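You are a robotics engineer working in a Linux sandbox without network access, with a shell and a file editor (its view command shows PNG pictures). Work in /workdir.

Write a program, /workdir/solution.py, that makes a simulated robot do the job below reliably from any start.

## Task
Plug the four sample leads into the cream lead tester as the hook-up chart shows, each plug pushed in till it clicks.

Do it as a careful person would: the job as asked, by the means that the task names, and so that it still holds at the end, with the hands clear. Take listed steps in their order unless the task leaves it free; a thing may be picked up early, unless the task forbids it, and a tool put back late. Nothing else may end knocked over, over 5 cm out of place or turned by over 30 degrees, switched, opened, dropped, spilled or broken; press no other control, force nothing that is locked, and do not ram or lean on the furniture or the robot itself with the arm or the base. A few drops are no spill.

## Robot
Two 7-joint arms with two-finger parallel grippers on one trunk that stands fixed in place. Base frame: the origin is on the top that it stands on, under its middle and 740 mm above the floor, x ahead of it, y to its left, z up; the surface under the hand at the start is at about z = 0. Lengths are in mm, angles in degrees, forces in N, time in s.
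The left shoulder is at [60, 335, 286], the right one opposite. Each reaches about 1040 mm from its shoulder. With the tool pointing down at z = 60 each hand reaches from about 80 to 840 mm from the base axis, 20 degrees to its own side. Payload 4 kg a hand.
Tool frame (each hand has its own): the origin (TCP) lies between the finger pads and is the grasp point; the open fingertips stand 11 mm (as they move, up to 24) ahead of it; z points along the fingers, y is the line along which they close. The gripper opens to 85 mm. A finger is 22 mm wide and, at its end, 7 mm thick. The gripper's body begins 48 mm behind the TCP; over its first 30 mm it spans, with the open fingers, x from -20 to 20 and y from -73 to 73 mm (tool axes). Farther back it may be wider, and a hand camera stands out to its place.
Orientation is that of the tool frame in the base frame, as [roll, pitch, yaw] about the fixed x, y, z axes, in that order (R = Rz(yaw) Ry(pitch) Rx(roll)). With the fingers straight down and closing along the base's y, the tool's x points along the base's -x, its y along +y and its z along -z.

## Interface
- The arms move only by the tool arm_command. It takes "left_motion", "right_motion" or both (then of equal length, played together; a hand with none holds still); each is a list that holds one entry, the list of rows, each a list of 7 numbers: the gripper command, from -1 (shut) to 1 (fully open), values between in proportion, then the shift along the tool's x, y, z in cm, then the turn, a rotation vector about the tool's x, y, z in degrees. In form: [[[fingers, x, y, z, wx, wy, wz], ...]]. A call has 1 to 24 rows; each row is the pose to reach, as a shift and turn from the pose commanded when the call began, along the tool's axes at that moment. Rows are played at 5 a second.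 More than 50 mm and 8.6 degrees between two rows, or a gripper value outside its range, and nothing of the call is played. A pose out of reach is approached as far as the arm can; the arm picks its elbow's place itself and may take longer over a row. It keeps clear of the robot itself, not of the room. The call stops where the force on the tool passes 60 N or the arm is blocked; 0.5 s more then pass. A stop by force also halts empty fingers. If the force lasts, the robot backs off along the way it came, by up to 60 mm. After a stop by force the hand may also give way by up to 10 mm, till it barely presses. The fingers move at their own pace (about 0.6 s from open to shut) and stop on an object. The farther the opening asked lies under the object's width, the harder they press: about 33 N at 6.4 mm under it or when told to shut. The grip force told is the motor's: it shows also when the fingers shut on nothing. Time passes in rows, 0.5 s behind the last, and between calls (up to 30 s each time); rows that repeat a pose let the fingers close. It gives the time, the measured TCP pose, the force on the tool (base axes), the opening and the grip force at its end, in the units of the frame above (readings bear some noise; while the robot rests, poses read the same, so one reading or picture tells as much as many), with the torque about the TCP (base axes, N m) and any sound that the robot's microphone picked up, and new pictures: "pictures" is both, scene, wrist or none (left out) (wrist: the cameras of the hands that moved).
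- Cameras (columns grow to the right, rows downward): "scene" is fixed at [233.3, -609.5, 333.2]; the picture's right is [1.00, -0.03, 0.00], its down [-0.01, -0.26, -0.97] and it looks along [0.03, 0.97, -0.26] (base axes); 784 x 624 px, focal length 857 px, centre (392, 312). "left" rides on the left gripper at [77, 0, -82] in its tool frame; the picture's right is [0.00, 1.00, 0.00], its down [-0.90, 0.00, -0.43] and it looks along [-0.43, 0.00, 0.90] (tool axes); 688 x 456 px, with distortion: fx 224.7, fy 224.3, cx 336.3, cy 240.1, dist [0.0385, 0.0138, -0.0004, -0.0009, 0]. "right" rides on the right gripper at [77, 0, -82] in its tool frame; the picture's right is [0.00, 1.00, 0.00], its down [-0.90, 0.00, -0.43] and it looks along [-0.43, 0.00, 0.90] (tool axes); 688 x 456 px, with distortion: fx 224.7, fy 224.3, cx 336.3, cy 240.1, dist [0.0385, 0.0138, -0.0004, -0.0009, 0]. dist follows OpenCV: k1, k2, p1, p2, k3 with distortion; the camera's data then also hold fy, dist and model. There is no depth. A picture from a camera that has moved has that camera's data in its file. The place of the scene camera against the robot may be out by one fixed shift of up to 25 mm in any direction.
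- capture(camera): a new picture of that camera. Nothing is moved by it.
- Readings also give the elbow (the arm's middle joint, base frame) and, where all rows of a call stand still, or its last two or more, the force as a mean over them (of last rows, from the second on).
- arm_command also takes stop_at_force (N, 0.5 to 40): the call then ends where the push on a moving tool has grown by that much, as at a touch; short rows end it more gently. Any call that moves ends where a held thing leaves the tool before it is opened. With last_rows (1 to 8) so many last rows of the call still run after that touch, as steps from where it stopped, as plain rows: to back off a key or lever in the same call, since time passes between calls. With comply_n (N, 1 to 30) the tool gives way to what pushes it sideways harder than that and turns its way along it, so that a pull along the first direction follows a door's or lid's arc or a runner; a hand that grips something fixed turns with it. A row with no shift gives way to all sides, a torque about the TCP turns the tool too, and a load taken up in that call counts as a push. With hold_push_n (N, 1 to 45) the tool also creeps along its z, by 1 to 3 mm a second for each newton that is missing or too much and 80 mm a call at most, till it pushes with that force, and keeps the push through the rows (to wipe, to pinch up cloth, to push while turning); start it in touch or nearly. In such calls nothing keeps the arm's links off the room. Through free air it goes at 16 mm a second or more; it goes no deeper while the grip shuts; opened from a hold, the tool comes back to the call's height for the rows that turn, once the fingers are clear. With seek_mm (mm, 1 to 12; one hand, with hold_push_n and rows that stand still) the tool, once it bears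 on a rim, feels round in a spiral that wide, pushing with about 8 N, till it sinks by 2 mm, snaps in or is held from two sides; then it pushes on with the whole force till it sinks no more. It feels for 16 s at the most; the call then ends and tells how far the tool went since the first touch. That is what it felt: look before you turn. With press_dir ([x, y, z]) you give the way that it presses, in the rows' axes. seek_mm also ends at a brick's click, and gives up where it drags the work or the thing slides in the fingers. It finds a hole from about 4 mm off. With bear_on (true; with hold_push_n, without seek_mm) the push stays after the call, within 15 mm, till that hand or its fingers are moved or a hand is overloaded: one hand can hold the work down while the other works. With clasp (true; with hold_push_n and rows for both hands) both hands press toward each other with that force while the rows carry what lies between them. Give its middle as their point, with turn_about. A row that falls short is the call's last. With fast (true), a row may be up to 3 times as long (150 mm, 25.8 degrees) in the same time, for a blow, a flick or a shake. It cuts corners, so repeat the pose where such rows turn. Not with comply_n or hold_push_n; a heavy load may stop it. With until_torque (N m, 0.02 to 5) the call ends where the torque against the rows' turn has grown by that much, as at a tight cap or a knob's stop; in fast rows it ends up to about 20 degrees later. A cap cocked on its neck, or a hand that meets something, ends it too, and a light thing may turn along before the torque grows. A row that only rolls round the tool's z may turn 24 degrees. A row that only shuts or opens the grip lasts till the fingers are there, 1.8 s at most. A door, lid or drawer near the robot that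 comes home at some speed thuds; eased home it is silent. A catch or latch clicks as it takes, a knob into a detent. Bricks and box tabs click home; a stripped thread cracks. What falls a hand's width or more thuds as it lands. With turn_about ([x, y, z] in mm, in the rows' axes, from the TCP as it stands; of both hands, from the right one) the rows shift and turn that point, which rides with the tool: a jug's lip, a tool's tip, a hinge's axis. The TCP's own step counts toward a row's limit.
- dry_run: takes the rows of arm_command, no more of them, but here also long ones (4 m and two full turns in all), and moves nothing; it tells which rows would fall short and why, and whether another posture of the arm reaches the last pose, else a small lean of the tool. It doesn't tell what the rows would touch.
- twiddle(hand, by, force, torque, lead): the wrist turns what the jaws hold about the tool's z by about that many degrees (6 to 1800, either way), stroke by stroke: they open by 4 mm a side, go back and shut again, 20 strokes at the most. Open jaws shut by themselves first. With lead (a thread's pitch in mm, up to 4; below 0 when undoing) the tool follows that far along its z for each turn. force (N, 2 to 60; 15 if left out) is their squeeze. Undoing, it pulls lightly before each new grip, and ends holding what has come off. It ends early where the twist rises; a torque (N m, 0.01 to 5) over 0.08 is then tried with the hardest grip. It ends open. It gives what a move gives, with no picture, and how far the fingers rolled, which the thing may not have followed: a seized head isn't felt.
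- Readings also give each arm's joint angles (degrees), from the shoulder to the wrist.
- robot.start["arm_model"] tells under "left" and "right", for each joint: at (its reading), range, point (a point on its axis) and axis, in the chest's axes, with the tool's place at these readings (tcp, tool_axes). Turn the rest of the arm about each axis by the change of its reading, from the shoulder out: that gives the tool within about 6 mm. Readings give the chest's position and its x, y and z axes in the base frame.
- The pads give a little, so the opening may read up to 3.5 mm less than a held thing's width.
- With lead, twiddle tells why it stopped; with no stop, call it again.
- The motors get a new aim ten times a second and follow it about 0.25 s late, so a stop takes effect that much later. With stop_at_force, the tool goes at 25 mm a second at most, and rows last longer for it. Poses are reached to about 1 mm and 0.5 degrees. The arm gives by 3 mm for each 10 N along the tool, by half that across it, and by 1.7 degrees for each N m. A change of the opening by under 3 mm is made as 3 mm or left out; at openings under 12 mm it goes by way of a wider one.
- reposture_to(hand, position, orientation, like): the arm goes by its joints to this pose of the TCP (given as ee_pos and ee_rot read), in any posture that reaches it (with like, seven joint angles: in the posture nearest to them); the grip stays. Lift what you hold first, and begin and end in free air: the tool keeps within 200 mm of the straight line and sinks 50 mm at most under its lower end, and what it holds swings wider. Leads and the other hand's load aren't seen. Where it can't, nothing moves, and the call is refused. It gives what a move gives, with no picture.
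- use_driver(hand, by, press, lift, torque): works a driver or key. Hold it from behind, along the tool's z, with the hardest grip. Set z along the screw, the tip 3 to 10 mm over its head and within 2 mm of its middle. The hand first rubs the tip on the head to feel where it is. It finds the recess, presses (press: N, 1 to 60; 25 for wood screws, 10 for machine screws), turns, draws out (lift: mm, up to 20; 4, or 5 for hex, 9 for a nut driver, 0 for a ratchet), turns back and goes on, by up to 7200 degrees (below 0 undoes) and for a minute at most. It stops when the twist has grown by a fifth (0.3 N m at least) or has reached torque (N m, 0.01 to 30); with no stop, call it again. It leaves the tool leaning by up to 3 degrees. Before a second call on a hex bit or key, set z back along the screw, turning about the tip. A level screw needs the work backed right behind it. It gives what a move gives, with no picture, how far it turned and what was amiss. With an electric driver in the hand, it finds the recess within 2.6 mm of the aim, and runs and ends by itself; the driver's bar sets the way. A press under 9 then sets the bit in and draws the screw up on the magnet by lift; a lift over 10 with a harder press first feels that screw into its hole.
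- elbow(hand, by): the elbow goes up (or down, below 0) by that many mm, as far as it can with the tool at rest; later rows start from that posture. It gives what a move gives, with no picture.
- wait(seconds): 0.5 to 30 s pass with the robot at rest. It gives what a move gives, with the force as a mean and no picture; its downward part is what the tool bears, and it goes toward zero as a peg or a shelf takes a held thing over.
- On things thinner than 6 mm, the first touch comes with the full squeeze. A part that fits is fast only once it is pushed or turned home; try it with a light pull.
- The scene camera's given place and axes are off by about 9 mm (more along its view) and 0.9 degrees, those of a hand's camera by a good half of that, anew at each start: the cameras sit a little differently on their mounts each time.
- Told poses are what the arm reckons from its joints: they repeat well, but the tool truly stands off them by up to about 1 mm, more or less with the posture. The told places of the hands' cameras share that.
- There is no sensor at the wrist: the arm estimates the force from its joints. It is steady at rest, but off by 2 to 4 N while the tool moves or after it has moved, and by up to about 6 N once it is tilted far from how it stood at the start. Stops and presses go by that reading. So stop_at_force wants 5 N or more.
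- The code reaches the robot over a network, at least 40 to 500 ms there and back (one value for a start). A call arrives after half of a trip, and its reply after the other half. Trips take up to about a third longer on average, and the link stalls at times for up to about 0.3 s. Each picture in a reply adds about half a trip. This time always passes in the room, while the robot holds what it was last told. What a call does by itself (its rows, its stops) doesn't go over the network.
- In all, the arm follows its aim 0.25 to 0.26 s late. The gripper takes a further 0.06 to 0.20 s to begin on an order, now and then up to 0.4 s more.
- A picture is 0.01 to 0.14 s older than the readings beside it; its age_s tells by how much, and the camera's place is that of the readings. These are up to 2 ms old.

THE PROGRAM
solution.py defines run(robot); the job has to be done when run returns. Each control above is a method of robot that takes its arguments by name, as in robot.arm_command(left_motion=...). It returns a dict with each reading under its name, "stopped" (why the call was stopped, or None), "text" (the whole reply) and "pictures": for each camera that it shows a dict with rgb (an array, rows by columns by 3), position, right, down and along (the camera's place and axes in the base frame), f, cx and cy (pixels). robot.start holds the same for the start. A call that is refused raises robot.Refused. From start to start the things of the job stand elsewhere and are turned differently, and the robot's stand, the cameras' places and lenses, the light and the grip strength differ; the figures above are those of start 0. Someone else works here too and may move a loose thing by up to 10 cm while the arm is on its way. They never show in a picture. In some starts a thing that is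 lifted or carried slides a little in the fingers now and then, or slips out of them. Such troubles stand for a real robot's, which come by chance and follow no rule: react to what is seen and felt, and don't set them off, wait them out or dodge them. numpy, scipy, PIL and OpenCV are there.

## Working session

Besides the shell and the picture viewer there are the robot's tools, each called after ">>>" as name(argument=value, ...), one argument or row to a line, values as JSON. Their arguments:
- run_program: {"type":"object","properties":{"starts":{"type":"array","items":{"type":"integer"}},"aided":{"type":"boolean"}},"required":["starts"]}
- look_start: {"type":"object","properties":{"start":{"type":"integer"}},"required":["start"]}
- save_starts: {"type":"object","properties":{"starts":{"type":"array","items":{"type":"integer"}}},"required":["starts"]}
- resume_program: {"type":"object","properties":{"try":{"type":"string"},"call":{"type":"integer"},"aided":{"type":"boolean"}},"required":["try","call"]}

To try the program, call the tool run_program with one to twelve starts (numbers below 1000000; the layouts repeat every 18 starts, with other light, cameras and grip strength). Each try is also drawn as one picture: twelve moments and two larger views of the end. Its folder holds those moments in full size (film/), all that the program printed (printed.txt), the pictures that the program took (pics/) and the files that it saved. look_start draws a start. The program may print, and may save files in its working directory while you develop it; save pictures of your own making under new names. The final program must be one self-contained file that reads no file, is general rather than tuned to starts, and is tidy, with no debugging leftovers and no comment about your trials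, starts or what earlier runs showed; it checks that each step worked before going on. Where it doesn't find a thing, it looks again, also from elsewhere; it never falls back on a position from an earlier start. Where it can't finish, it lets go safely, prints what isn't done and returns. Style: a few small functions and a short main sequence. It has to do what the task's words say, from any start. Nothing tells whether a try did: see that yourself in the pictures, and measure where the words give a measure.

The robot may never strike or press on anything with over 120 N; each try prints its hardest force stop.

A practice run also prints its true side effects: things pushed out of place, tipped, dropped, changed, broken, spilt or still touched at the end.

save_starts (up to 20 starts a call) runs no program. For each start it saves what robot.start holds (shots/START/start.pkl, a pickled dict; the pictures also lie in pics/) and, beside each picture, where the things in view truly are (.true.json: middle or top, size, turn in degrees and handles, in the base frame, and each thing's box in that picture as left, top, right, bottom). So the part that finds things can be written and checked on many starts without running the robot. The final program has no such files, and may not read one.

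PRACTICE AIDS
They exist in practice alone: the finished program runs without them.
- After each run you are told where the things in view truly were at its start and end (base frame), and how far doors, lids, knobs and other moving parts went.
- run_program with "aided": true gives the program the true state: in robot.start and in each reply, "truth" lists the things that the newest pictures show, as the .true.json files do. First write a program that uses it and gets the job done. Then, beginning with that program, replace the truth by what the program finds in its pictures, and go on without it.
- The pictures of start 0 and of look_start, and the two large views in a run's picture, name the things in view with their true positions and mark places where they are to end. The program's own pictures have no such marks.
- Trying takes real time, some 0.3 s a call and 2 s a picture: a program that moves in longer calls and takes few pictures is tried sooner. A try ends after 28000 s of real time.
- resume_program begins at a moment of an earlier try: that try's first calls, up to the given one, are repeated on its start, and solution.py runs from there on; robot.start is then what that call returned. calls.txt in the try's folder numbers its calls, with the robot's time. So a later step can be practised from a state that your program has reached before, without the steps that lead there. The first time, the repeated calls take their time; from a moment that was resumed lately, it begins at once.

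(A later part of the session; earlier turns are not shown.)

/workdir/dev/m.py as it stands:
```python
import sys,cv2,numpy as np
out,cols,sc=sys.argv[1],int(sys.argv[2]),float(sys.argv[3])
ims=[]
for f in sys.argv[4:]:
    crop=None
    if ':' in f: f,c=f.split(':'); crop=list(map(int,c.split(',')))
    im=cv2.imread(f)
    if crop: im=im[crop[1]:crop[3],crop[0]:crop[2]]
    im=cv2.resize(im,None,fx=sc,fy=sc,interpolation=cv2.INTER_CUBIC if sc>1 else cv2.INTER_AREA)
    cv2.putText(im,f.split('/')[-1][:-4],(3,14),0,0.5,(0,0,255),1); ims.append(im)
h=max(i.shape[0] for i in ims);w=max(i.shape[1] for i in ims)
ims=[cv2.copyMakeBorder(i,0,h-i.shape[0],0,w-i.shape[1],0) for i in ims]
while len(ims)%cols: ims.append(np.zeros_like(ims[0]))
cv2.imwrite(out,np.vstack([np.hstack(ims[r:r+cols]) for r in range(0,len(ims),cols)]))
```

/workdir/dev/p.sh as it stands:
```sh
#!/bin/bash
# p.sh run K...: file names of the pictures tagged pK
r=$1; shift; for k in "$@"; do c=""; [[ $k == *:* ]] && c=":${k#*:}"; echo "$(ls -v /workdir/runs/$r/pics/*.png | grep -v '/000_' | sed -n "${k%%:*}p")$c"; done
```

View /workdir/v/a.png

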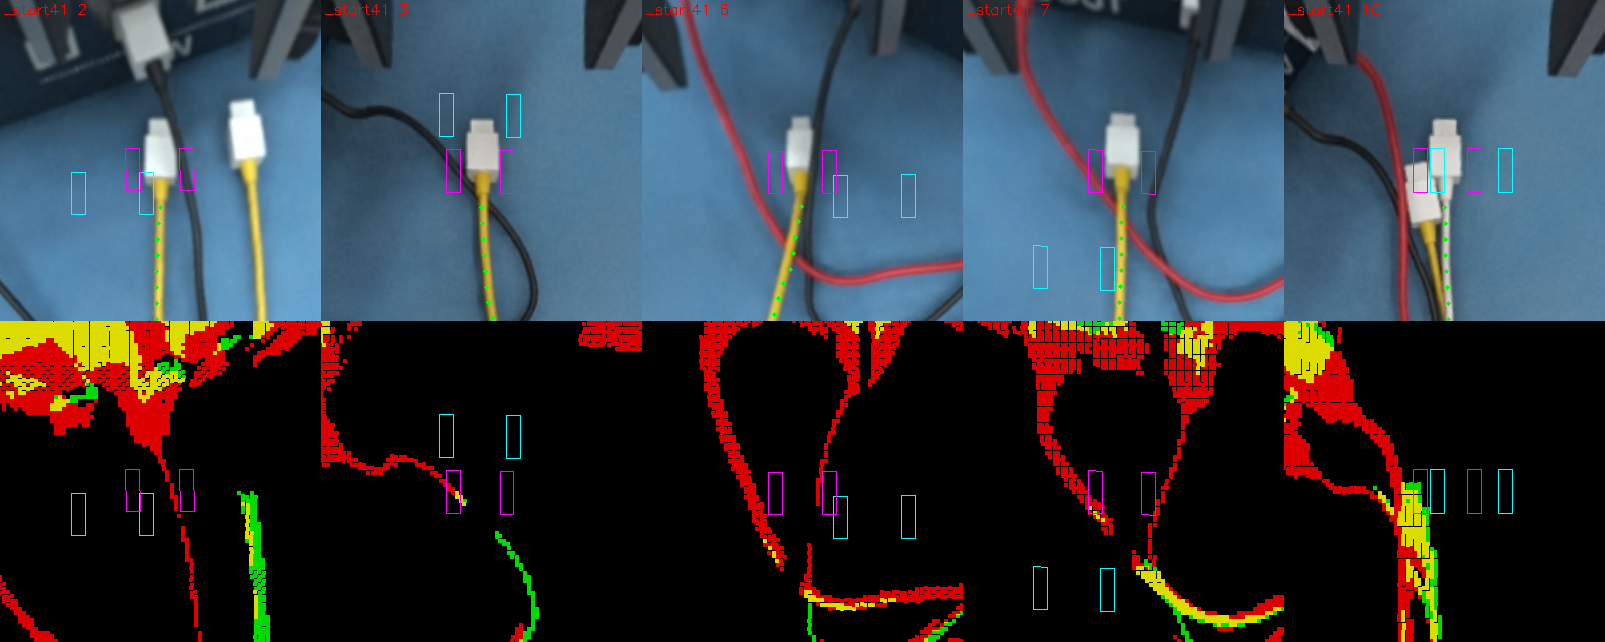

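View /workdir/v/b.png

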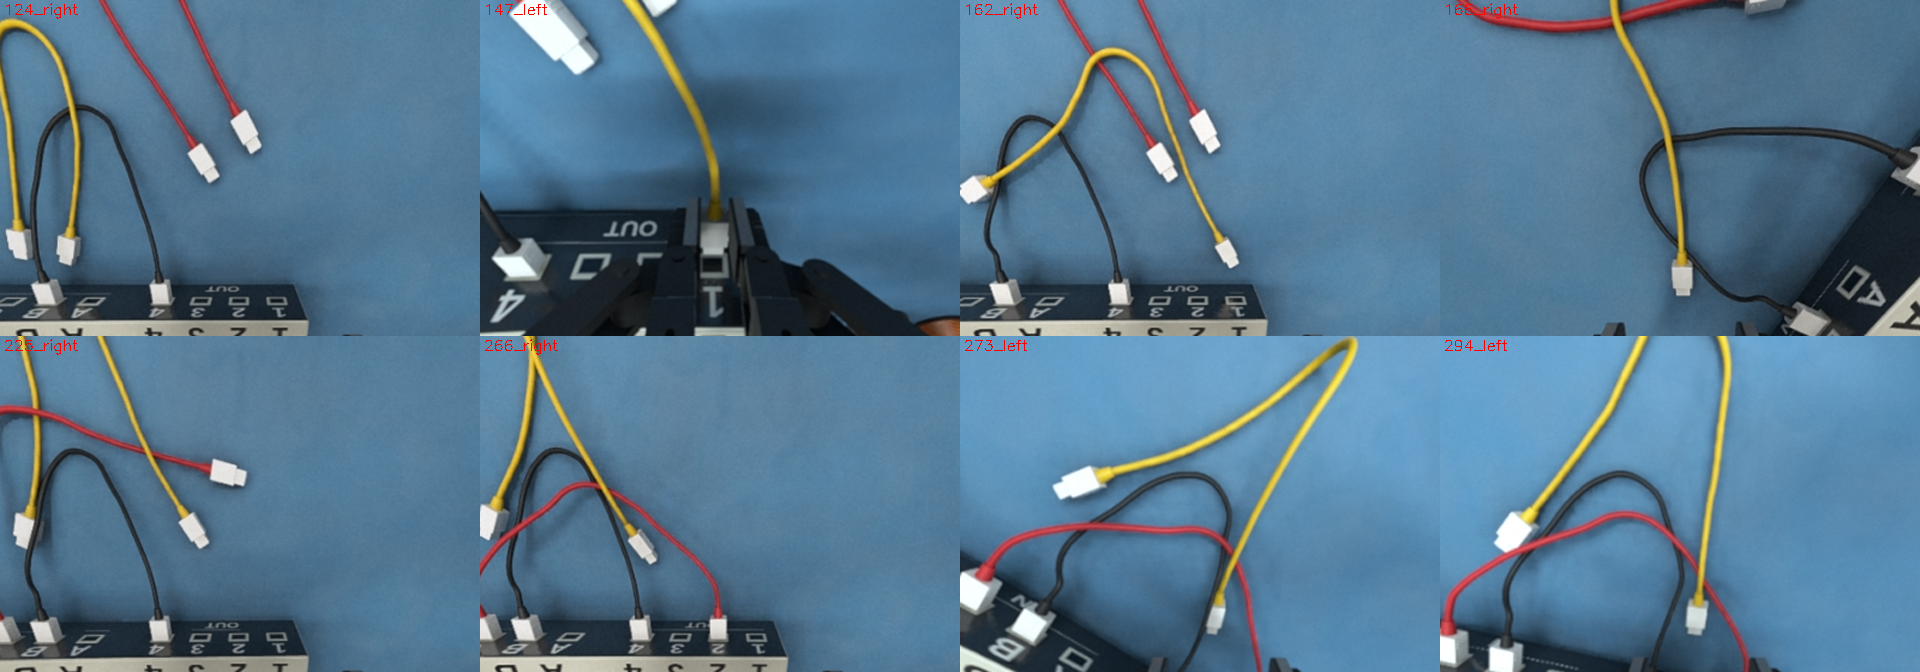

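```bash
cd /workdir && grep -h -B4 "does not show" runs/024_start5[01]/log.txt | grep "in hand" | cut -c1-150; a=$(grep -h -B4 "does not show" runs/024_start50/log.txt | grep -o "hand p[0-9]*" | tr -dc '0-9\n' | sed 's/$/:230,200,450,380/'); b=$(grep -h -B4 "does not show" runs/024_start51/log.txt | grep -o "hand p[0-9]*" | tr -dc '0-9\n'| sed 's/$/:230,200,450,380/'); python3 dev/m.py v/b.png 3 2.2 $(dev/p.sh 024_start50 $a) $(dev/p.sh 024_start51 $b)
```

```text
  in hand p66 [  5.1   0.  -19.9] 15.2 nose 3.5 aim [0. 0.] ERR [3.9 0.  1.8] tilt 83 [38.0, 55.0]
  in hand p39 [  5.1  -0.  -24.3] 14.7 nose 0.25 aim [0. 0.] ERR [0.8 0.3 0.4] tilt 91 [35.0, 48.0]
  in hand p71 [  2.1  -0.  -20.5] 14.7 nose 0.0 aim [0. 0.] ERR [-0.2  0.9  0.7] tilt 90 [41.0, 53.0]
```

View /workdir/v/b.png

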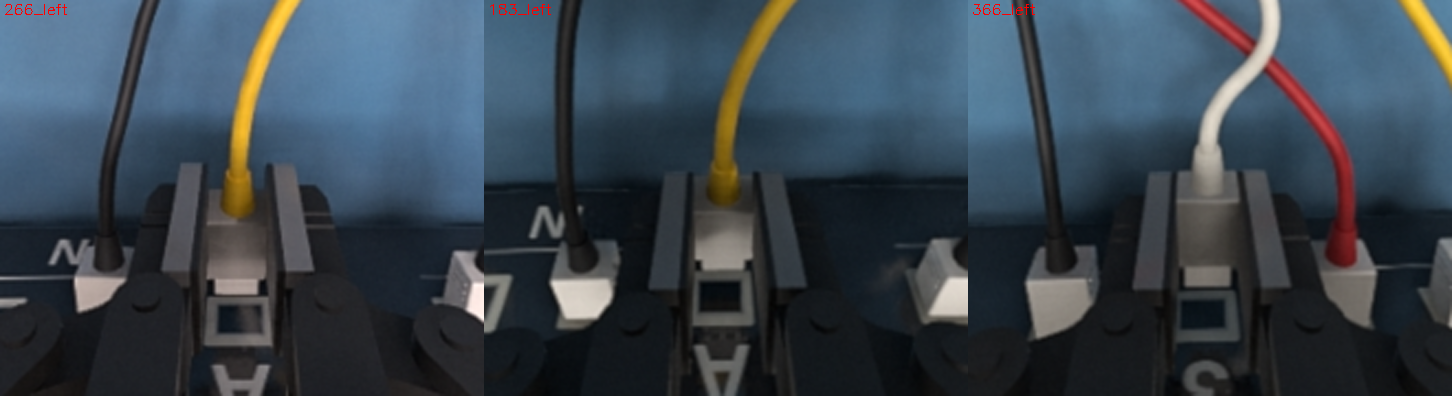

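```bash
cd /workdir && wc -l src/*.py && cat src/10_head.py src/20_tester.py
```

```text
  176 src/10_head.py
  179 src/20_tester.py
  215 src/30_plugs.py
  158 src/40_hand.py
  200 src/45_plan.py
  372 src/50_steps.py
 1300 total
"""Plug four leads into the lead tester as its hook-up chart shows.

Lengths are in mm, angles in degrees. The tester's frame has its origin on the bench under the
middle of the socket face, x into the tester and y toward socket 1. A plug's frame has its origin
in the middle of the plug's body, x toward the nose and y across the wide side.
"""
import itertools
from collections import Counter
from contextlib import contextmanager, suppress
from dataclasses import dataclass
from functools import cached_property, partial

import cv2
import numpy as np
from scipy.optimize import least_squares, linear_sum_assignment
from scipy.spatial.transform import Rotation

TESTER = np.array([[0.0, -165.0, 0.0], [90.0, 165.0, 80.0]])  # a box is given by two opposite corners
TOP = TESTER[1, 2]
SOCKET_Y = dict(zip("1234ABCD", (141.0, 105.0, 69.0, 33.0, -33.0, -69.0, -105.0, -141.0)))
SOCKET_Z = 45.0
STRIP_YS = np.arange(-156, 156.1, 0.5)
COLOURS = ("red", "yellow", "black", "white")
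BODY = np.array([[-10.0, -7.5, -6.0], [10.0, 7.5, 6.0]])
NOSE = np.array([[10.0, -5.5, -4.0], [18.5, 5.5, 4.0]])
BOOT = np.array([[-21.0, -3.5, -3.5], [-10.0, 3.5, 3.5]])
UP = np.array([0.0, 0.0, 1.0])


class Trouble(Exception):
    """A step did not work."""


def first_success(step, choices):
    """The result of a step with the first choice of arguments for which it works."""
    for choice in choices[:-1]:
        with suppress(Trouble):
            return step(*choice)
    return step(*choices[-1])


# ---------------------------------------------------------------- geometry

def turn(axes, *angles):
    return Rotation.from_euler(axes, angles if len(angles) > 1 else angles[0], degrees=True).as_matrix()


def wrap(angle):
    return (angle + 180.0) % 360.0 - 180.0


def heading(vector):
    return np.degrees(np.arctan2(vector[1], vector[0]))


def ramp(values, zero, one):
    return np.clip((values - zero) / (one - zero), 0, 1).astype(np.float32)


def corners(box):
    return np.array(list(itertools.product(*np.transpose(box))))


def surface(box):
    """Points all over a box, about 5 mm apart."""
    points = np.stack(np.meshgrid(*[np.linspace(low, high, int((high - low) / 5) + 2) for low, high in box.T]), -1)
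    return points[((points == box[0]) | (points == box[1])).any(-1)]


def grid(origin, across, down, columns, rows):
    """The points origin + column * across + row * down, as an array of rows by columns by 3."""
    return (np.asarray(origin, float) + np.multiply.outer(columns, np.asarray(across, float))[None]
            + np.multiply.outer(rows, np.asarray(down, float))[:, None])


@dataclass
class Pose:
    at: np.ndarray
    axes: np.ndarray

    @property
    def yaw(self):
        return heading(self.axes[:, 0])

    @property
    def angles(self):
        """Yaw, pitch and roll."""
        return Rotation.from_matrix(self.axes).as_euler("ZYX", degrees=True)

    def out(self, points):
        """From this frame to the base frame."""
        return np.asarray(points, float) @ self.axes.T + self.at

    def into(self, points):
        """From the base frame to this frame."""
        return (np.asarray(points, float) - self.at) @ self.axes

    def carrying(self, pose):
        """A pose that is given in this frame, in the base frame."""
        return Pose(self.out(pose.at), self.axes @ pose.axes)

    def nudged(self, step):
        """This pose after a shift step[:3] and a turn step[3:], both in its own axes."""
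        return Pose(self.out(step[:3]), self.axes @ Rotation.from_rotvec(np.radians(step[3:])).as_matrix())


def flat_pose(x, y, yaw, z=0.0):
    return Pose(np.array([x, y, z], float), turn("z", yaw))


class View:
    """A hand camera's picture; mount is the correction to the camera's told pose."""

    def __init__(self, picture, mount=np.zeros(6)):
        self.picture, self.mount = picture, mount
        self.rgb = picture["rgb"].astype(np.float32)
        axes = np.array([picture["right"], picture["down"], picture["along"]], float).T
        self.told = Pose(np.array(picture["position"], float), Rotation.from_matrix(axes).as_matrix())
        self.pose = self.told.nudged(mount)
        self.focal = np.array([picture["f"], picture.get("fy", picture["f"])])
        self.centre = np.array([picture["cx"], picture["cy"]]) - 0.5  # counted from the first pixel's middle
        self.dist = np.array(picture.get("dist", np.zeros(5)), float)

    def project(self, points, pose=None):
        local = (pose or self.pose).into(points)
        x, y = np.moveaxis(local[..., :2] / np.maximum(local[..., 2:], 1.0), -1, 0).clip(-2.5, 2.5)
        k1, k2, p1, p2, k3 = self.dist
        r2 = x * x + y * y
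        radial = 1 + r2 * (k1 + r2 * (k2 + r2 * k3))
        bent = np.stack([x * radial + 2 * p1 * x * y + p2 * (r2 + 2 * x * x),
                         y * radial + 2 * p2 * x * y + p1 * (r2 + 2 * y * y)], -1)
        return bent * self.focal + self.centre

    def sample(self, image, points, outside=0.0):
        """The image's values where a 2-D array of points shows in it."""
        pixels = self.project(points).astype(np.float32)
        return cv2.remap(image, pixels, None, cv2.INTER_LINEAR, borderValue=(outside,) * 3)

    def silhouette(self, pose, boxes):
        """The pixels that boxes in the given frame cover."""
        mask = np.zeros(self.rgb.shape[:2], np.uint8)
        for box in boxes:
            pixels = np.round(self.project(pose.out(corners(box))) * 16).astype(np.int32)
            cv2.fillConvexPoly(mask, cv2.convexHull(pixels), 1, shift=4)
        return mask

    @cached_property
    def shades(self):
        """How much each pixel looks like each lead's colour, like the blue bench, and like it alone (0 to 1)."""
        red, green, blue = np.moveaxis(cv2.GaussianBlur(self.rgb, (0, 0), 0.6) + 1, -1, 0)
        bluish = (blue > 1.3 * red) & (blue > 70)
        if not bluish.any():
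            raise Trouble("the bench is not in view")
        level, tint = np.median(green[bluish]), np.median((red / blue)[bluish])
        grey = ramp(red / blue, tint + 0.04, 0.96)
        warm = ramp(blue / red, 0.8, 0.6)
        bright = ramp(green / level, 0.55, 0.8)
        reddish = ramp(green / red, 0.68, 0.52)
        bench = (1 - grey) * ramp(blue / green, 0.95, 1.08) * ramp(green / level, 0.2, 0.35)
        nearby = cv2.medianBlur(np.uint8(200 * np.clip(red / blue, tint - 0.08, tint + 0.08)), 41) / 200
        return {"white": grey * bright * (1 - warm), "black": ramp(red / blue, 0.6, 0.8) * (1 - bright) * (1 - warm),
                "red": warm * reddish, "yellow": warm * (1 - reddish),
                "bench": bench, "bare": bench * ramp(red / blue - nearby, 0.16, 0.06)}


def best_match(image, template):
    """The best normalised correlation, and its offset (column, row) from the image's middle."""
    scores = cv2.matchTemplate(image.astype(np.float32), template.astype(np.float32), cv2.TM_CCOEFF_NORMED)
    row, column = np.unravel_index(scores.argmax(), scores.shape)
    if not (0 < row < scores.shape[0] - 1 and 0 < column < scores.shape[1] - 1):
        return 0.0, np.zeros(2)
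    lines = scores[row, column - 1:column + 2], scores[row - 1:row + 2, column]
    fine = [0.5 * (a - c) / min(a - 2 * b + c, -1e-9) for a, b, c in lines]
    return scores[row, column], np.array([column, row]) + fine - (np.array(scores.shape[::-1]) - 1) / 2


# ---------------------------------------------------------------- the tester

def seat(tester, name, gap=0.0):
    """The pose of a plug in a socket, its body gap short of the face."""
    return Pose(tester.out([-BODY[1, 0] - gap, SOCKET_Y[name], SOCKET_Z]), tester.axes)


@dataclass
class Marks:
    """A picture of a strip along the tester that has one mark for each socket."""
    middle: np.ndarray
    upward: np.ndarray
    half_height: float
    reach: float  # how far from its expected place a mark is looked for
    strip: np.ndarray = None

    def seen(self, view, tester, half_width, y=0.0, margin=0.0):
        """A stretch of the strip as seen from straight ahead, in the red channel."""
        steps = lambda half: np.arange(-half - margin, half + margin + 0.1, 0.5)
        points = grid(self.middle, [0, 1, 0], self.upward, y + steps(half_width), steps(self.half_height))
        return view.sample(view.rgb[..., 0], tester.out(points))

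    def of(self, name):
        return self.strip[:, abs(STRIP_YS - SOCKET_Y[name]) <= 13]

    def point(self, name):
        return self.middle + [0, SOCKET_Y[name], 0]

    def shift(self, offset):
        """An offset in the strip's pixels as a shift in the tester's frame."""
        return 0.5 * (offset[1] * self.upward + [0, offset[0], 0])


def socket_frames():
    """The light frames round the empty sockets."""
    y = np.abs(STRIP_YS[:, None] - list(SOCKET_Y.values())).min(1)[None]
    z = np.abs(np.arange(-11, 11.1, 0.5))[:, None]
    inside = lambda half_y, half_z: np.clip(0.5 - np.maximum(y - half_y, z - half_z), 0, 1)
    return Marks(SOCKET_Z * UP, UP, 11, 6, inside(10.0, 8.5) - inside(6.5, 5.0))


def top_labels(view, tester):
    """The sockets' labels on the tester's top, which no plug will hide."""
    labels = Marks(np.array([16.0, 0.0, TOP]), np.array([1.0, 0.0, 0.0]), 12, 12)
    labels.strip = labels.seen(view, tester, STRIP_YS[-1])
    return labels


def find_tester(view):
    """A rough pose of the tester from its cream top, with its dark face in front and bench at the ends, or None."""
    depth, width, height = np.ptp(TESTER, axis=0)
    step = 3.0
    xs, ys = np.arange(150, 650, step), np.arange(-480, 480, step)
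    plane = grid(UP * height, [0, 1, 0], [1, 0, 0], ys, xs)
    red, _, blue = np.moveaxis(view.sample(view.rgb, plane), -1, 0)
    cream = (red > 0.75 * blue) * ramp(red / np.percentile(red, 97), 0.3, 0.7)
    bench = view.sample(view.shades["bench"], plane)
    offsets = grid([0, 0, 0], [0, 1, 0], [1, 0, 0], np.arange(-70, 71) * step, np.arange(-50, 51) * step)
    mean = lambda image, part: cv2.filter2D(image, -1, part / part.sum(), borderType=cv2.BORDER_CONSTANT)
    found = []
    for yaw in np.arange(-24.0, 25.0, 2.0):
        x, y, _ = np.moveaxis(offsets @ turn("z", yaw), -1, 0)
        across, along = (x > 0) & (x < depth), abs(y) < width / 2
        score = (mean(cream, across & along) - mean(cream, (x > -12) & (x <= 0) & along)
                 + mean(bench, across & ~along & (abs(y) < width / 2 + 15)))
        row, column = np.unravel_index(score.argmax(), score.shape)
        found.append((score.max(), xs[row], ys[column], yaw))
    score, *place = max(found)
    return flat_pose(*place) if score > 1.2 else None


def align_marks(view, tester, marks):
    """The pose near a rough one in which the whole strip fits this one picture best."""
    fits = []
    for x, yaw in itertools.product(range(-30, 31, 6), (-4, -2, 0, 2, 4)):
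        pose = tester.nudged([x, 0, 0, 0, 0, yaw])
        score, offset = best_match(marks.seen(view, pose, STRIP_YS[-1], margin=20), marks.strip)
        fits.append((score, Pose(pose.out(marks.shift(offset)), pose.axes)))
    return max(fits, key=lambda fit: fit[0])[1]


def spot_marks(view, tester, marks, least=0.74):
    """The pixel of each mark that shows near its expected place."""
    spots = {}
    for name, y in SOCKET_Y.items():
        score, offset = best_match(marks.seen(view, tester, 13, y, marks.reach), marks.of(name))
        if score > least:
            spots[name] = view.project(tester.out(marks.point(name) + marks.shift(offset)))
    return spots


def fit_tester(views, tester, marks, rough=False, calibrate=False):
    """The tester's pose from its marks, and the camera's mount, which is fitted too with calibrate."""
    mount = views[0].mount
    for near in (not rough, True, True):
        spots = [spot_marks(view, tester if near else align_marks(view, tester, marks), marks) for view in views]
        if min(map(len, spots)) < 2 or sum(map(len, spots)) < 4 * len(views):
            raise Trouble("too few sockets are in view")

        def misses(values):
            pose, errors = flat_pose(*values[:3]), []
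            for view, seen in zip(views, spots):
                camera = view.told.nudged(values[3:]) if calibrate else view.pose
                errors += [view.project(pose.out(marks.point(name)), camera) - pixel for name, pixel in seen.items()]
            return np.concatenate([np.ravel(errors), values[3:] / [16, 16, 16, 2, 2, 2] if calibrate else []])

        fit = least_squares(misses, [*tester.at[:2], tester.yaw, *(mount if calibrate else [])], loss="soft_l1")
        tester = flat_pose(*fit.x[:3])
        if calibrate:
            mount = fit.x[3:]
            views = [View(view.picture, mount) for view in views]
    if np.median(np.abs(fit.fun)) > 1.0:
        raise Trouble("the sockets do not fit the tester's shape")
    return tester, mount


# ---------------------------------------------------------------- the chart

def glyph(ink):
    """The largest mark near the middle of a patch, cut out and brought to a standard size."""
    ink = cv2.normalize(ink.astype(np.float32), None, 0, 1, cv2.NORM_MINMAX)
    _, _, stats, middles = cv2.connectedComponentsWithStats((ink > 0.55).astype(np.uint8))
    if len(stats) < 2:
        return np.zeros(16 * 20)
    off_middle = np.linalg.norm(middles / ink.shape[::-1] - 0.5, axis=1)
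    x, y, width, height, _ = stats[1 + (stats[:, 4] * np.exp(-20 * off_middle ** 2))[1:].argmax()]
    cut = cv2.GaussianBlur(cv2.resize(ink[y:y + height, x:x + width], (16, 20)), (0, 0), 0.8).ravel()
    return (cut - cut.mean()) / (np.linalg.norm(cut - cut.mean()) + 1e-9)


def bar_ends(mask):
    """The left and right end of each long, thin and about level patch in a mask."""
    solid = cv2.morphologyEx(mask.astype(np.uint8), cv2.MORPH_OPEN, np.ones((3, 9), np.uint8))
    count, patches, stats, _ = cv2.connectedComponentsWithStats(solid)
    ends = []
    for index in range(1, count):
        left, _, length, height, area = stats[index]
        if 100 < length < 280 and height < 0.3 * length and 0.025 < area / length ** 2 < 0.09:
            rows, columns = np.nonzero(patches == index)
            line = np.polyfit(columns, rows, 1)
            ends.append(np.array([[x, np.polyval(line, x)] for x in (left, left + length)]))
    return ends


def chart_reading(view, front, labels):
    """How clear the chart is if it faces as the given pose does, and the sockets named beside each lead's bar."""
    plane = grid(front.at, -front.axes[:, 1], front.axes @ [-0.3, 0, -0.95], np.arange(-420, 420), np.arange(-170, 170))
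    red, green, blue = np.moveaxis(view.sample(view.rgb, plane) + 1, -1, 0)
    paper = cv2.morphologyEx(green, cv2.MORPH_CLOSE, np.ones((25, 25), np.uint8))
    masks = {"red": (green < 0.6 * red) & (blue < 0.7 * red), "yellow": (green > 0.7 * red) & (blue < 0.6 * green),
             "black": (red < 0.5 * paper) & (green < 0.5 * paper) & (paper > 80)}
    bars = {colour: bar_ends(mask) for colour, mask in masks.items()}
    bars = {colour: [ends for ends in found for other in bars["red"][:1] if (np.abs(ends - other) < [25, 130]).all()]
            for colour, found in bars.items()}
    if any(len(found) != 1 for found in bars.values()):
        return 0.0, {}
    chart, clearness = {colour: [] for colour in COLOURS}, 1.0
    for names, along in (("1234", -0.26), ("ABCD", 1.25)):
        scores = np.zeros((4, 4))  # the white lead gets the socket that is left over
        for colour, [(left, right)] in bars.items():
            size = int(0.11 * (right - left)[0]) * 2
            written = glyph(-cv2.getRectSubPix(green, (size, size), tuple(left + along * (right - left))))
            scores[COLOURS.index(colour)] = [written @ glyph(-labels.of(name)[::-1, ::-1]) for name in names]
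        for row, column in zip(*linear_sum_assignment(-scores)):
            chart[COLOURS[row]].append(names[column])
            if COLOURS[row] in bars:
                clearness = min(clearness, scores[row, column] * (scores[row].argmax() == column))
    return clearness, chart


def read_chart(view, tester, labels):
    """The two sockets of each lead, from the chart that stands behind the tester."""
    readings = [chart_reading(view, tester.nudged([235, 0, 190, 0, 0, yaw]), labels) for yaw in range(-32, 33, 8)]
    clearness, chart = max(readings, key=lambda reading: reading[0])
    if clearness < 0.6:
        raise Trouble("the chart could not be read")
    return chart
```

```bash
cd /workdir && cat src/30_plugs.py src/40_hand.py
```

```text
# ---------------------------------------------------------------- the plugs

@dataclass
class Plug:
    pose: Pose
    colour: str
    score: float


def box_edges(box):
    """Points on a box's edges, with the edge's direction and the normals of its two faces."""
    edges = []
    for axis in range(3):
        b, c = (axis + 1) % 3, (axis + 2) % 3
        for i, j in itertools.product((0, 1), repeat=2):
            for along in np.arange(box[0, axis] + 1.5, box[1, axis] - 1.4, 1.5):
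                point = np.zeros(3)
                point[[axis, b, c]] = along, box[i, b], box[j, c]
                edges.append([point, np.eye(3)[axis], np.eye(3)[b] * (2 * i - 1), np.eye(3)[c] * (2 * j - 1)])
    return np.array(edges)


GLOW = 0.6  # by so many pixels a white thing looks larger than it is
PLUG_EDGES = np.concatenate([box_edges(BODY), box_edges(NOSE)])


def read_pixels(image, pixels):
    return cv2.remap(image, pixels.astype(np.float32), None, cv2.INTER_LINEAR)


def outline_matches(view, pose, reach):
    """Points of the plug's outline, their outward normals and the pixels of the white edge nearby."""
    points, along, first, second = np.moveaxis(PLUG_EDGES, 1, 0)
    sight = pose.into(view.pose.at) - points
    rim = (sight * first).sum(1) * (sight * second).sum(1) < 0
    points, along, outward = points[rim], along[rim], (first + second)[rim]
    pixels = view.project(pose.out(points))
    normals = (view.project(pose.out(points + along)) - pixels)[:, ::-1] * [1, -1]
    normals /= np.linalg.norm(normals, axis=1, keepdims=True) + 1e-9
    normals *= np.sign(((view.project(pose.out(points + outward)) - pixels) * normals).sum(1, keepdims=True))
    offsets = np.arange(-reach - 2, reach + 2.1, 0.5)
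    lines = pixels[:, None] + normals[:, None] * offsets[:, None]
    white, bench = read_pixels(view.shades["white"], lines), read_pixels(view.shades["bench"], lines)
    step = np.minimum(white[:, :-8], white[:, 2:-6] + 0.3) * bench[:, 8:]
    step *= (white[:, 4:-4] >= 0.5) & (white[:, 5:-3] < 0.5)
    best = (step * (1 - 0.3 * np.abs(offsets[4:-4]) / reach)).argmax(1)
    index = np.arange(len(best))
    inner, outer = white[index, best + 4], white[index, best + 5]
    offset = offsets[best + 4] + 0.5 * (inner - 0.5) / np.maximum(inner - outer, 1e-3)
    hidden = read_pixels(view.silhouette(pose, (BODY, NOSE, BOOT)), (pixels + 1.8 * normals)[None])[0]
    good = (step[index, best] > 0.35) & (hidden == 0)
    return points[good], normals[good], (pixels + normals * offset[:, None])[good]


def fit_plug(views, guess, leeway, reaches=(5, 3, 2)):
    """The pose on the bench whose outline fits the pictures; leeway is how far its six values may stray."""
    step = np.zeros(6)
    for reach in reaches:
        matches = [outline_matches(view, guess.nudged(step), reach) for view in views]

        def misses(values):
            pose = guess.nudged(values)
            errors = np.concatenate([((view.project(pose.out(points)) - pixels) * normals).sum(1) + GLOW
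                                     for view, (points, normals, pixels) in zip(views, matches)])
            lowest = min(pose.out(corners(BODY))[:, 2].min(), 4)
            return np.r_[errors / (1 + (errors / 0.6) ** 2) ** 0.25, values / leeway, lowest * (0.4 + 2 * (lowest < 0))]

        step = least_squares(misses, step, max_nfev=8).x
    return guess.nudged(step)


def plug_score(view, pose):
    """Near 1 where a plug in this pose is white all over and has the bench round it."""
    x, y = view.project(pose.at).astype(int)
    if not (10 < x < view.rgb.shape[1] - 10 and 10 < y < view.rgb.shape[0] - 10):
        return 0.0
    window = np.s_[max(y - 60, 0):y + 60, max(x - 60, 0):x + 60]
    plug = view.silhouette(pose, (BODY, NOSE))[window]
    tail = view.silhouette(pose, (BOOT + [[0, -1, -1], [0, 1, 1]],))[window]
    wider = view.silhouette(pose, [box + [[-3.5] * 3, [3.5] * 3] for box in (BODY, NOSE)])[window]
    inside = cv2.erode(plug, None) > tail
    ring = wider > (cv2.dilate(plug, None) | tail)
    white, bench = view.shades["white"][window], view.shades["bench"][window]
    if inside.sum() < 12 or not ring.any():
        return 0.0
    cables = np.clip(1 - white - bench, 0, 1)[inside].mean()
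    return (white[inside].mean() + 0.8 * min(cables, 0.3) - white[ring].mean()
            - 1.5 * max(0.6 - bench[ring].mean(), 0))


def boot_shares(views, pose):
    """For each lead's colour, how much of the stretch right behind a plug shows it."""
    points = pose.out(grid([0, 0, 0], [1, 0, 0], [0, 1, 0], np.arange(-23.0, -13.0), np.array([-1.0, 0.0, 1.0])))
    return {colour: np.mean([view.sample(view.shades[colour], points).mean() for view in views]) for colour in COLOURS}


def plug_guesses(view, tester, covered):
    """Poses on the bench where the picture has something shaped like a plug with its lead."""
    step = 1.5
    xs, ys = np.arange(-340, 130, step), np.arange(-420, 420, step)
    points = grid(tester.at + 7 * UP, tester.axes[:, 1], tester.axes[:, 0], ys, xs)
    white = view.sample(view.shades["white"] * (1 - covered), points)
    lead = view.sample(1 - view.shades["bench"], points)
    offsets = grid([0, 0, 0], [0, 1, 0], [1, 0, 0], np.arange(-22, 23) * step, np.arange(-22, 23) * step)
    yaws, scores = np.arange(-180, 180, 12.0), []
    for yaw in yaws:
        x, y, _ = np.moveaxis(offsets @ turn("z", yaw), -1, 0)
        plug = (abs(x) < 10) & (abs(y) < 7) | (x > 0) & (x < 18) & (abs(y) < 5)
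        ring = (x > -19) & (x < 26) & (abs(y) < 16) & ((abs(y) > 12) | (x > 22) | (x < -15) & (abs(y) > 7))
        tail = (x > -30) & (x < -13) & (abs(y) < 2)
        scores.append(cv2.filter2D(white, -1, plug / plug.sum() - ring / ring.sum())
                      + 0.3 * cv2.filter2D(lead, -1, tail / tail.sum()))
    best, which = np.max(scores, 0), np.argmax(scores, 0)
    peaks = np.argwhere((best > 0.65) & (best >= cv2.dilate(best, np.ones((11, 11), np.uint8))))
    peaks = sorted(map(tuple, peaks), key=lambda peak: -best[peak])[:16]
    return [flat_pose(*points[peak][:2], tester.yaw + yaws[which[peak]], 6.0) for peak in peaks]


def settle_plug(views, tester, guess, leeway, colours):
    """The best fit near a guess, either way round, flat or on its narrow side, for a lead of the given colours."""
    fits = []
    for step, doubt in (([0, 0, 0, 0, 0, 0], 0.0), ([7, 0, 0, 0, 0, 180], 0.02), ([0, 0, 1.5, 90, 0, 0], 0.04)):
        pose = fit_plug(views, guess.nudged(step), leeway)
        shares, tail = boot_shares(views, pose), tester.into(pose.out([-26, 0, 0]))
        colour = max(colours, key=shares.get)
        doubt += (0.7 * max(0.6 - sum(shares.values()), 0) + 0.3 * max(0.6 - shares[colour], 0)
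                  + ((tail > TESTER[0]) & (tail < TESTER[1])).all())
        fits.append(Plug(pose, colour, np.mean([plug_score(view, pose) for view in views]) - doubt))
    return max(fits, key=lambda plug: plug.score)


def raised_guess(views, guess, colour):
    """The pose near a guess, up to the sockets' height, at which all pictures show a plug's body and boot."""
    steps = np.arange(-27.0, 28.0, 3)
    shifts = np.stack(np.meshgrid(steps, steps, np.arange(0.0, 40.0, 3)), -1).reshape(-1, 1, 3)
    share = lambda shade, points: np.min([view.sample(view.shades[shade], guess.out(shifts + points)).mean(1)
                                          for view in views], 0)
    scores = share("white", surface(BODY)) + 0.5 * share(colour, np.outer(np.arange(-24, -13, 2), [1, 0, 0]))
    return Pose(guess.out(shifts[scores.argmax(), 0]), guess.axes)


def measure_plug(views, tester, rough):
    """A plug's pose from close views: flat on the bench, unless it is clearly raised or tilted."""
    guess, leeway = flat_pose(*rough.pose.at[:2], rough.pose.yaw, 6.0), np.array([9, 9, 4, 30, 10, 20])
    plug = settle_plug(views, tester, guess, leeway, [rough.colour])
    if plug.score < 0.75:
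        raised = settle_plug(views, tester, raised_guess(views, guess, rough.colour), leeway, [rough.colour])
        plug = raised if raised.score > plug.score + 0.2 else plug
    yaw, pitch, roll = plug.pose.angles
    if plug.pose.at[2] < 9.5 and -5 < pitch < 7 and abs(roll) < 14:
        flat = flat_pose(*plug.pose.at[:2], yaw, 6.0)
        plug.pose = fit_plug(views, flat, np.array([3, 3, 0.01, 0.01, 0.01, 5]), reaches=(2,))
    else:
        plug.pose.at[2] -= 1.2  # its lower edges are lost in its own shadow
    return plug


def loose_plugs(view, tester, seated, colours):
    """What looks like a plug lying about in a picture."""
    boxes = [np.array([[0, y, 0], [TESTER[1, 0], y + 55, TOP]]) for y in np.arange(*TESTER[:, 1], 55)]
    boxes += [BODY + tester.into(seat(tester, name).at) for name in seated]
    covered = cv2.dilate(view.silhouette(tester, boxes), None)
    covered[int(view.centre[1] + 0.17 * view.focal[1]):] = 1  # the fingers' part of the picture
    return [settle_plug([view], tester, guess, np.array([9, 9, 0.5, 2, 2, 20]), colours)
            for guess in plug_guesses(view, tester, covered)]


def sort_out(views, found, wanted):
    """Among plugs found in several pictures, the likeliest one for each wanted colour."""
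    plugs, fits = [], []
    for plug in sorted(found, key=lambda plug: -plug.score):
        if plug.score > 0.5 and all(np.linalg.norm(plug.pose.at - other.pose.at) > 13 for other in plugs):
            showing = [view for view in views if plug_score(view, plug.pose) > 0.45]
            shares = boot_shares(showing or views, plug.pose)
            plugs.append(plug)
            fits.append([plug.score - 0.25 * (1 - shares[colour]) for colour in wanted])
    pairs = zip(*linear_sum_assignment(np.reshape(fits, (len(plugs), len(wanted))), maximize=True))
    return [Plug(plugs[row].pose, wanted[column], fits[row][column]) for row, column in pairs]


def seat_gap(views, tester, name):
    """How far the plug in a socket stands out from its seat, or None if the socket is empty."""
    gaps, evidence, shares = np.arange(-1.0, 9.0), 0, []
    for view in views:
        white, tail = view.shades["white"], view.silhouette(seat(tester, name), [BOOT - [[12, 0, 0], [0, 0, 0]]])
        bodies = [white[view.silhouette(seat(tester, name, gap), [BODY]) > tail] for gap in gaps]
        evidence += np.array([(body - 0.6).sum() for body in bodies])
        shares.append([body.sum() / max(body.size, 1) for body in bodies])
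    best = evidence.argmax()
    return gaps[best] if np.min(shares, 0)[best] > 0.45 else None


def nose_shift(view, pose):
    """How far a held plug's nose, which is light against the tester's face, lies ahead of its expected place."""
    shifts = np.arange(-14.0, 14.0, 0.25)
    points = pose.out(grid(NOSE[1] * [1, 0, 1], [1, 0, 0], [0, 1, 0], shifts, np.arange(-2.0, 3.0)))
    light = view.sample(view.rgb[..., 0], points).mean(0)
    return shifts[np.argmax(light < 0.6 * np.maximum.accumulate(light))]


def lead_course(views, plug):
    """Poses along the plug's boot and the first half of its lead, as far as that runs level."""
    x, y, z = plug.pose.out([-24, 0, 0])
    course = [flat_pose(x, y, plug.pose.yaw, 3.0 if z < 11 else z - 1)]
    ahead = grid([0, 0, 0], [-1, 0, 0], [0, 1, 0], np.arange(3.0, 14.0), np.zeros(1))
    leads = [np.maximum(view.shades[plug.colour], 0.45 * (1 - view.shades["bench"])) for view in views]  # or hidden
    while len(course) < 15:
        bends = [course[-1].nudged([0, 0, 0, 0, 0, angle]) for angle in range(-28, 29, 4)]
        shares = [np.mean([view.sample(lead, bend.out(ahead)) for view, lead in zip(views, leads)]) for bend in bends]
        if max(shares) < 0.55:
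            break
        course.append(bends[np.argmax(shares)].nudged([-8, 0, 0, 0, 0, 0]))
    return course


# ---------------------------------------------------------------- the hands

FINGERS_DOWN = np.diag([-1.0, 1.0, -1.0])
SHOULDER = np.array([60.0, 335.0])  # the left one
WORKING_POSTURE = [50, 20, -10, 90, 5, 70, 120]  # joint angles, the same for either arm
PARKED_POSTURE = [0, 5, 40, 90, 0, 88, 130]
TRAVEL_Z = 120.0  # the fingertips clear the tester from this height on
FREE_Z = 190.0  # no seated lead reaches the fingers at this height


def place_at(point, yaw, lean=0.0, roll=0.0):
    """A place of the tool: x, y, z, yaw, forward lean and roll; with all angles 0 it points straight down."""
    return np.array([*point, yaw, lean, roll], float)


def upright(place):
    """The frame at the TCP with x ahead (away from the camera) and z back along the fingers."""
    return Pose(np.array(place[:3], float), turn("ZYX", place[3], -place[4], place[5]))


def place_of(frame):
    """The place whose upright frame this is."""
    yaw, pitch, roll = frame.angles
    return place_at(frame.at, yaw, -pitch, roll)


def tool_pose(place):
    return Pose(np.array(place[:3], float), upright(place).axes @ FINGERS_DOWN)


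def holding(held, pose):
    """The place that brings a plug, which sits in the hand as held, into a pose."""
    axes = pose.axes @ held.axes.T
    return place_of(Pose(pose.at - axes @ held.at, axes))


def moved(place, shift):
    return place + [*shift, 0, 0, 0]


def at_height(place, z):
    return moved(place, UP * (z - place[2]))


class Hand:
    """One arm with its gripper and camera: place is where the tool was told to be, actual where it is."""

    def __init__(self, robot, side):
        self.robot, self.side = robot, side
        self.outward = 1 if side == "left" else -1
        self.mount, self.opening, self.place, self.parked = np.zeros(6), 85.0, np.zeros(6), False
        self.note(robot.start)
        self.place = self.actual

    def note(self, reply):
        read = lambda name: np.array(reply[f"{self.side}_{name}"], float)
        self.actual = place_of(Pose(read("ee_pos"), turn("xyz", *read("ee_rot")) @ FINGERS_DOWN))
        self.actual[3] = self.place[3] + wrap(self.actual[3] - self.place[3])
        self.force, self.width = read("contact_force"), float(read("width"))
        return reply

    def call(self, control, **arguments):
        try:
            return self.note(getattr(self.robot, control)(**arguments))
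        except self.robot.Refused as refusal:
            self.place = self.actual
            raise Trouble(f"a move of the {self.side} hand was refused ({refusal})") from refusal

    def motion(self, places):
        """The rows that lead through the given places, as an argument for the robot."""
        start, rows = tool_pose(self.place), []
        for pose in map(tool_pose, places):
            spin = Rotation.from_matrix(start.axes.T @ pose.axes).as_rotvec(degrees=True)
            rows.append([self.opening / 42.5 - 1, *(start.into(pose.at) / 10).tolist(), *spin.tolist()])
        return {f"{self.side}_motion": [rows]}

    def reaches(self, *places):
        return "every row is in reach" in self.robot.dry_run(**self.motion(places))["text"]

    def play(self, places, **options):
        """One arm_command through the given places."""
        motion = self.motion(places)
        self.place, self.parked = places[-1], False
        reply = self.call("arm_command", **motion, **options)
        if reply["stopped"] or "out of reach" in reply["text"]:
            self.place = self.actual
        return reply

    def go(self, *targets, stride=35.0, slack=6.0, picture=False, **options):
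        """Move by straight lines, and make sure of arriving to within slack."""
        places, last = [], self.place
        for target in targets:
            count = max(np.linalg.norm(target[:3] - last[:3]) / stride, np.abs(target[3:] - last[3:]).sum() / 8, 1)
            places += list(np.linspace(last, target, int(np.ceil(count)) + 1)[1:])
            last = target
        places += [last] * (1 + picture)
        while places:
            batch, places = places[:20], places[20:]
            reply = self.play(batch, pictures="wrist" if picture and not places else "none", **options)
            if reply["stopped"] or (np.abs(self.actual - batch[-1]) * [1, 1, 1, 2, 2, 2]).max() > slack:
                raise Trouble(f"the {self.side} hand did not get to its place ({reply['stopped'] or 'out of reach'})")
            if places:
                places = list(np.linspace(self.place, batch[-1], 5)[1:]) * (self.place is not batch[-1]) + places
        return View(reply["pictures"][self.side], self.mount) if picture else None

    def grip(self, opening):
        self.opening = opening
        self.play([self.place] * 3)

    def look_from(self, place, opening=85.0):
        """Travel above everything on the bench to a place, or as near as the arm gets, and take a picture."""
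        self.opening = opening
        rise = [at_height(self.place, TRAVEL_Z)] * int(self.place[2] < TRAVEL_Z)
        return self.go(*rise, place, slack=np.inf, picture=True)

    def feel_to(self, place, force):
        """Move slowly to a place; False if something holds the hand back."""
        count = int(np.clip(np.linalg.norm((place - self.place)[:3]) / 8, 2, 24))
        return not self.play(list(np.linspace(self.place, place, count + 1)[1:]), stop_at_force=force)["stopped"]

    def let_go(self):
        """Open the fingers and rise clear; where a lead catches on them, go down again and slip it off sideways."""
        low = moved(self.place, 18 * UP)
        with suppress(Trouble):
            self.grip(max(self.opening, 25))
            for aside in (0, 20, -20, 40, -40):
                if self.place[2] > FREE_Z - 5 or self.feel_to(at_height(self.place, FREE_Z), 5):
                    break
                self.feel_to(moved(low, aside * upright(low).axes[:, 1]), 12)

    def strain(self, place):
        """How near the arm is to a limit with its fingers down at this place; from 1 on it is there."""
        reach = place[:2] - SHOULDER * [1, self.outward]
        roll = self.outward * (place[3] - heading(reach))
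        distance = np.linalg.norm(reach)
        return max((330 - distance) / 85, (distance - 620) / 90, (35 - roll) / 50, (roll - 290) / 50)

    def take_posture(self, out, yaw, like):
        """Go by the joints to a place high above the bench, on the hand's own side."""
        self.place = place_at([335, self.outward * out, 400], self.outward * yaw)
        angles = Rotation.from_matrix(tool_pose(self.place).axes).as_euler("xyz", degrees=True)
        self.call("reposture_to", hand=self.side, position=self.place[:3].tolist(), orientation=angles.tolist(),
                  like=like)

    def park(self):
        high = place_at([335, self.outward * max(self.outward * self.place[1], 250), 400], self.outward * 40)
        with suppress(Trouble):
            self.go(at_height(self.place, max(self.place[2], 160)), high, stride=48, slack=60)
        if self.actual[2] < 150:
            raise Trouble(f"the {self.side} hand does not get clear of the bench")
        self.take_posture(540, 90, PARKED_POSTURE)
        self.parked = True

    def come_in(self):
        self.take_posture(250, 40, WORKING_POSTURE)
        self.parked = False
```

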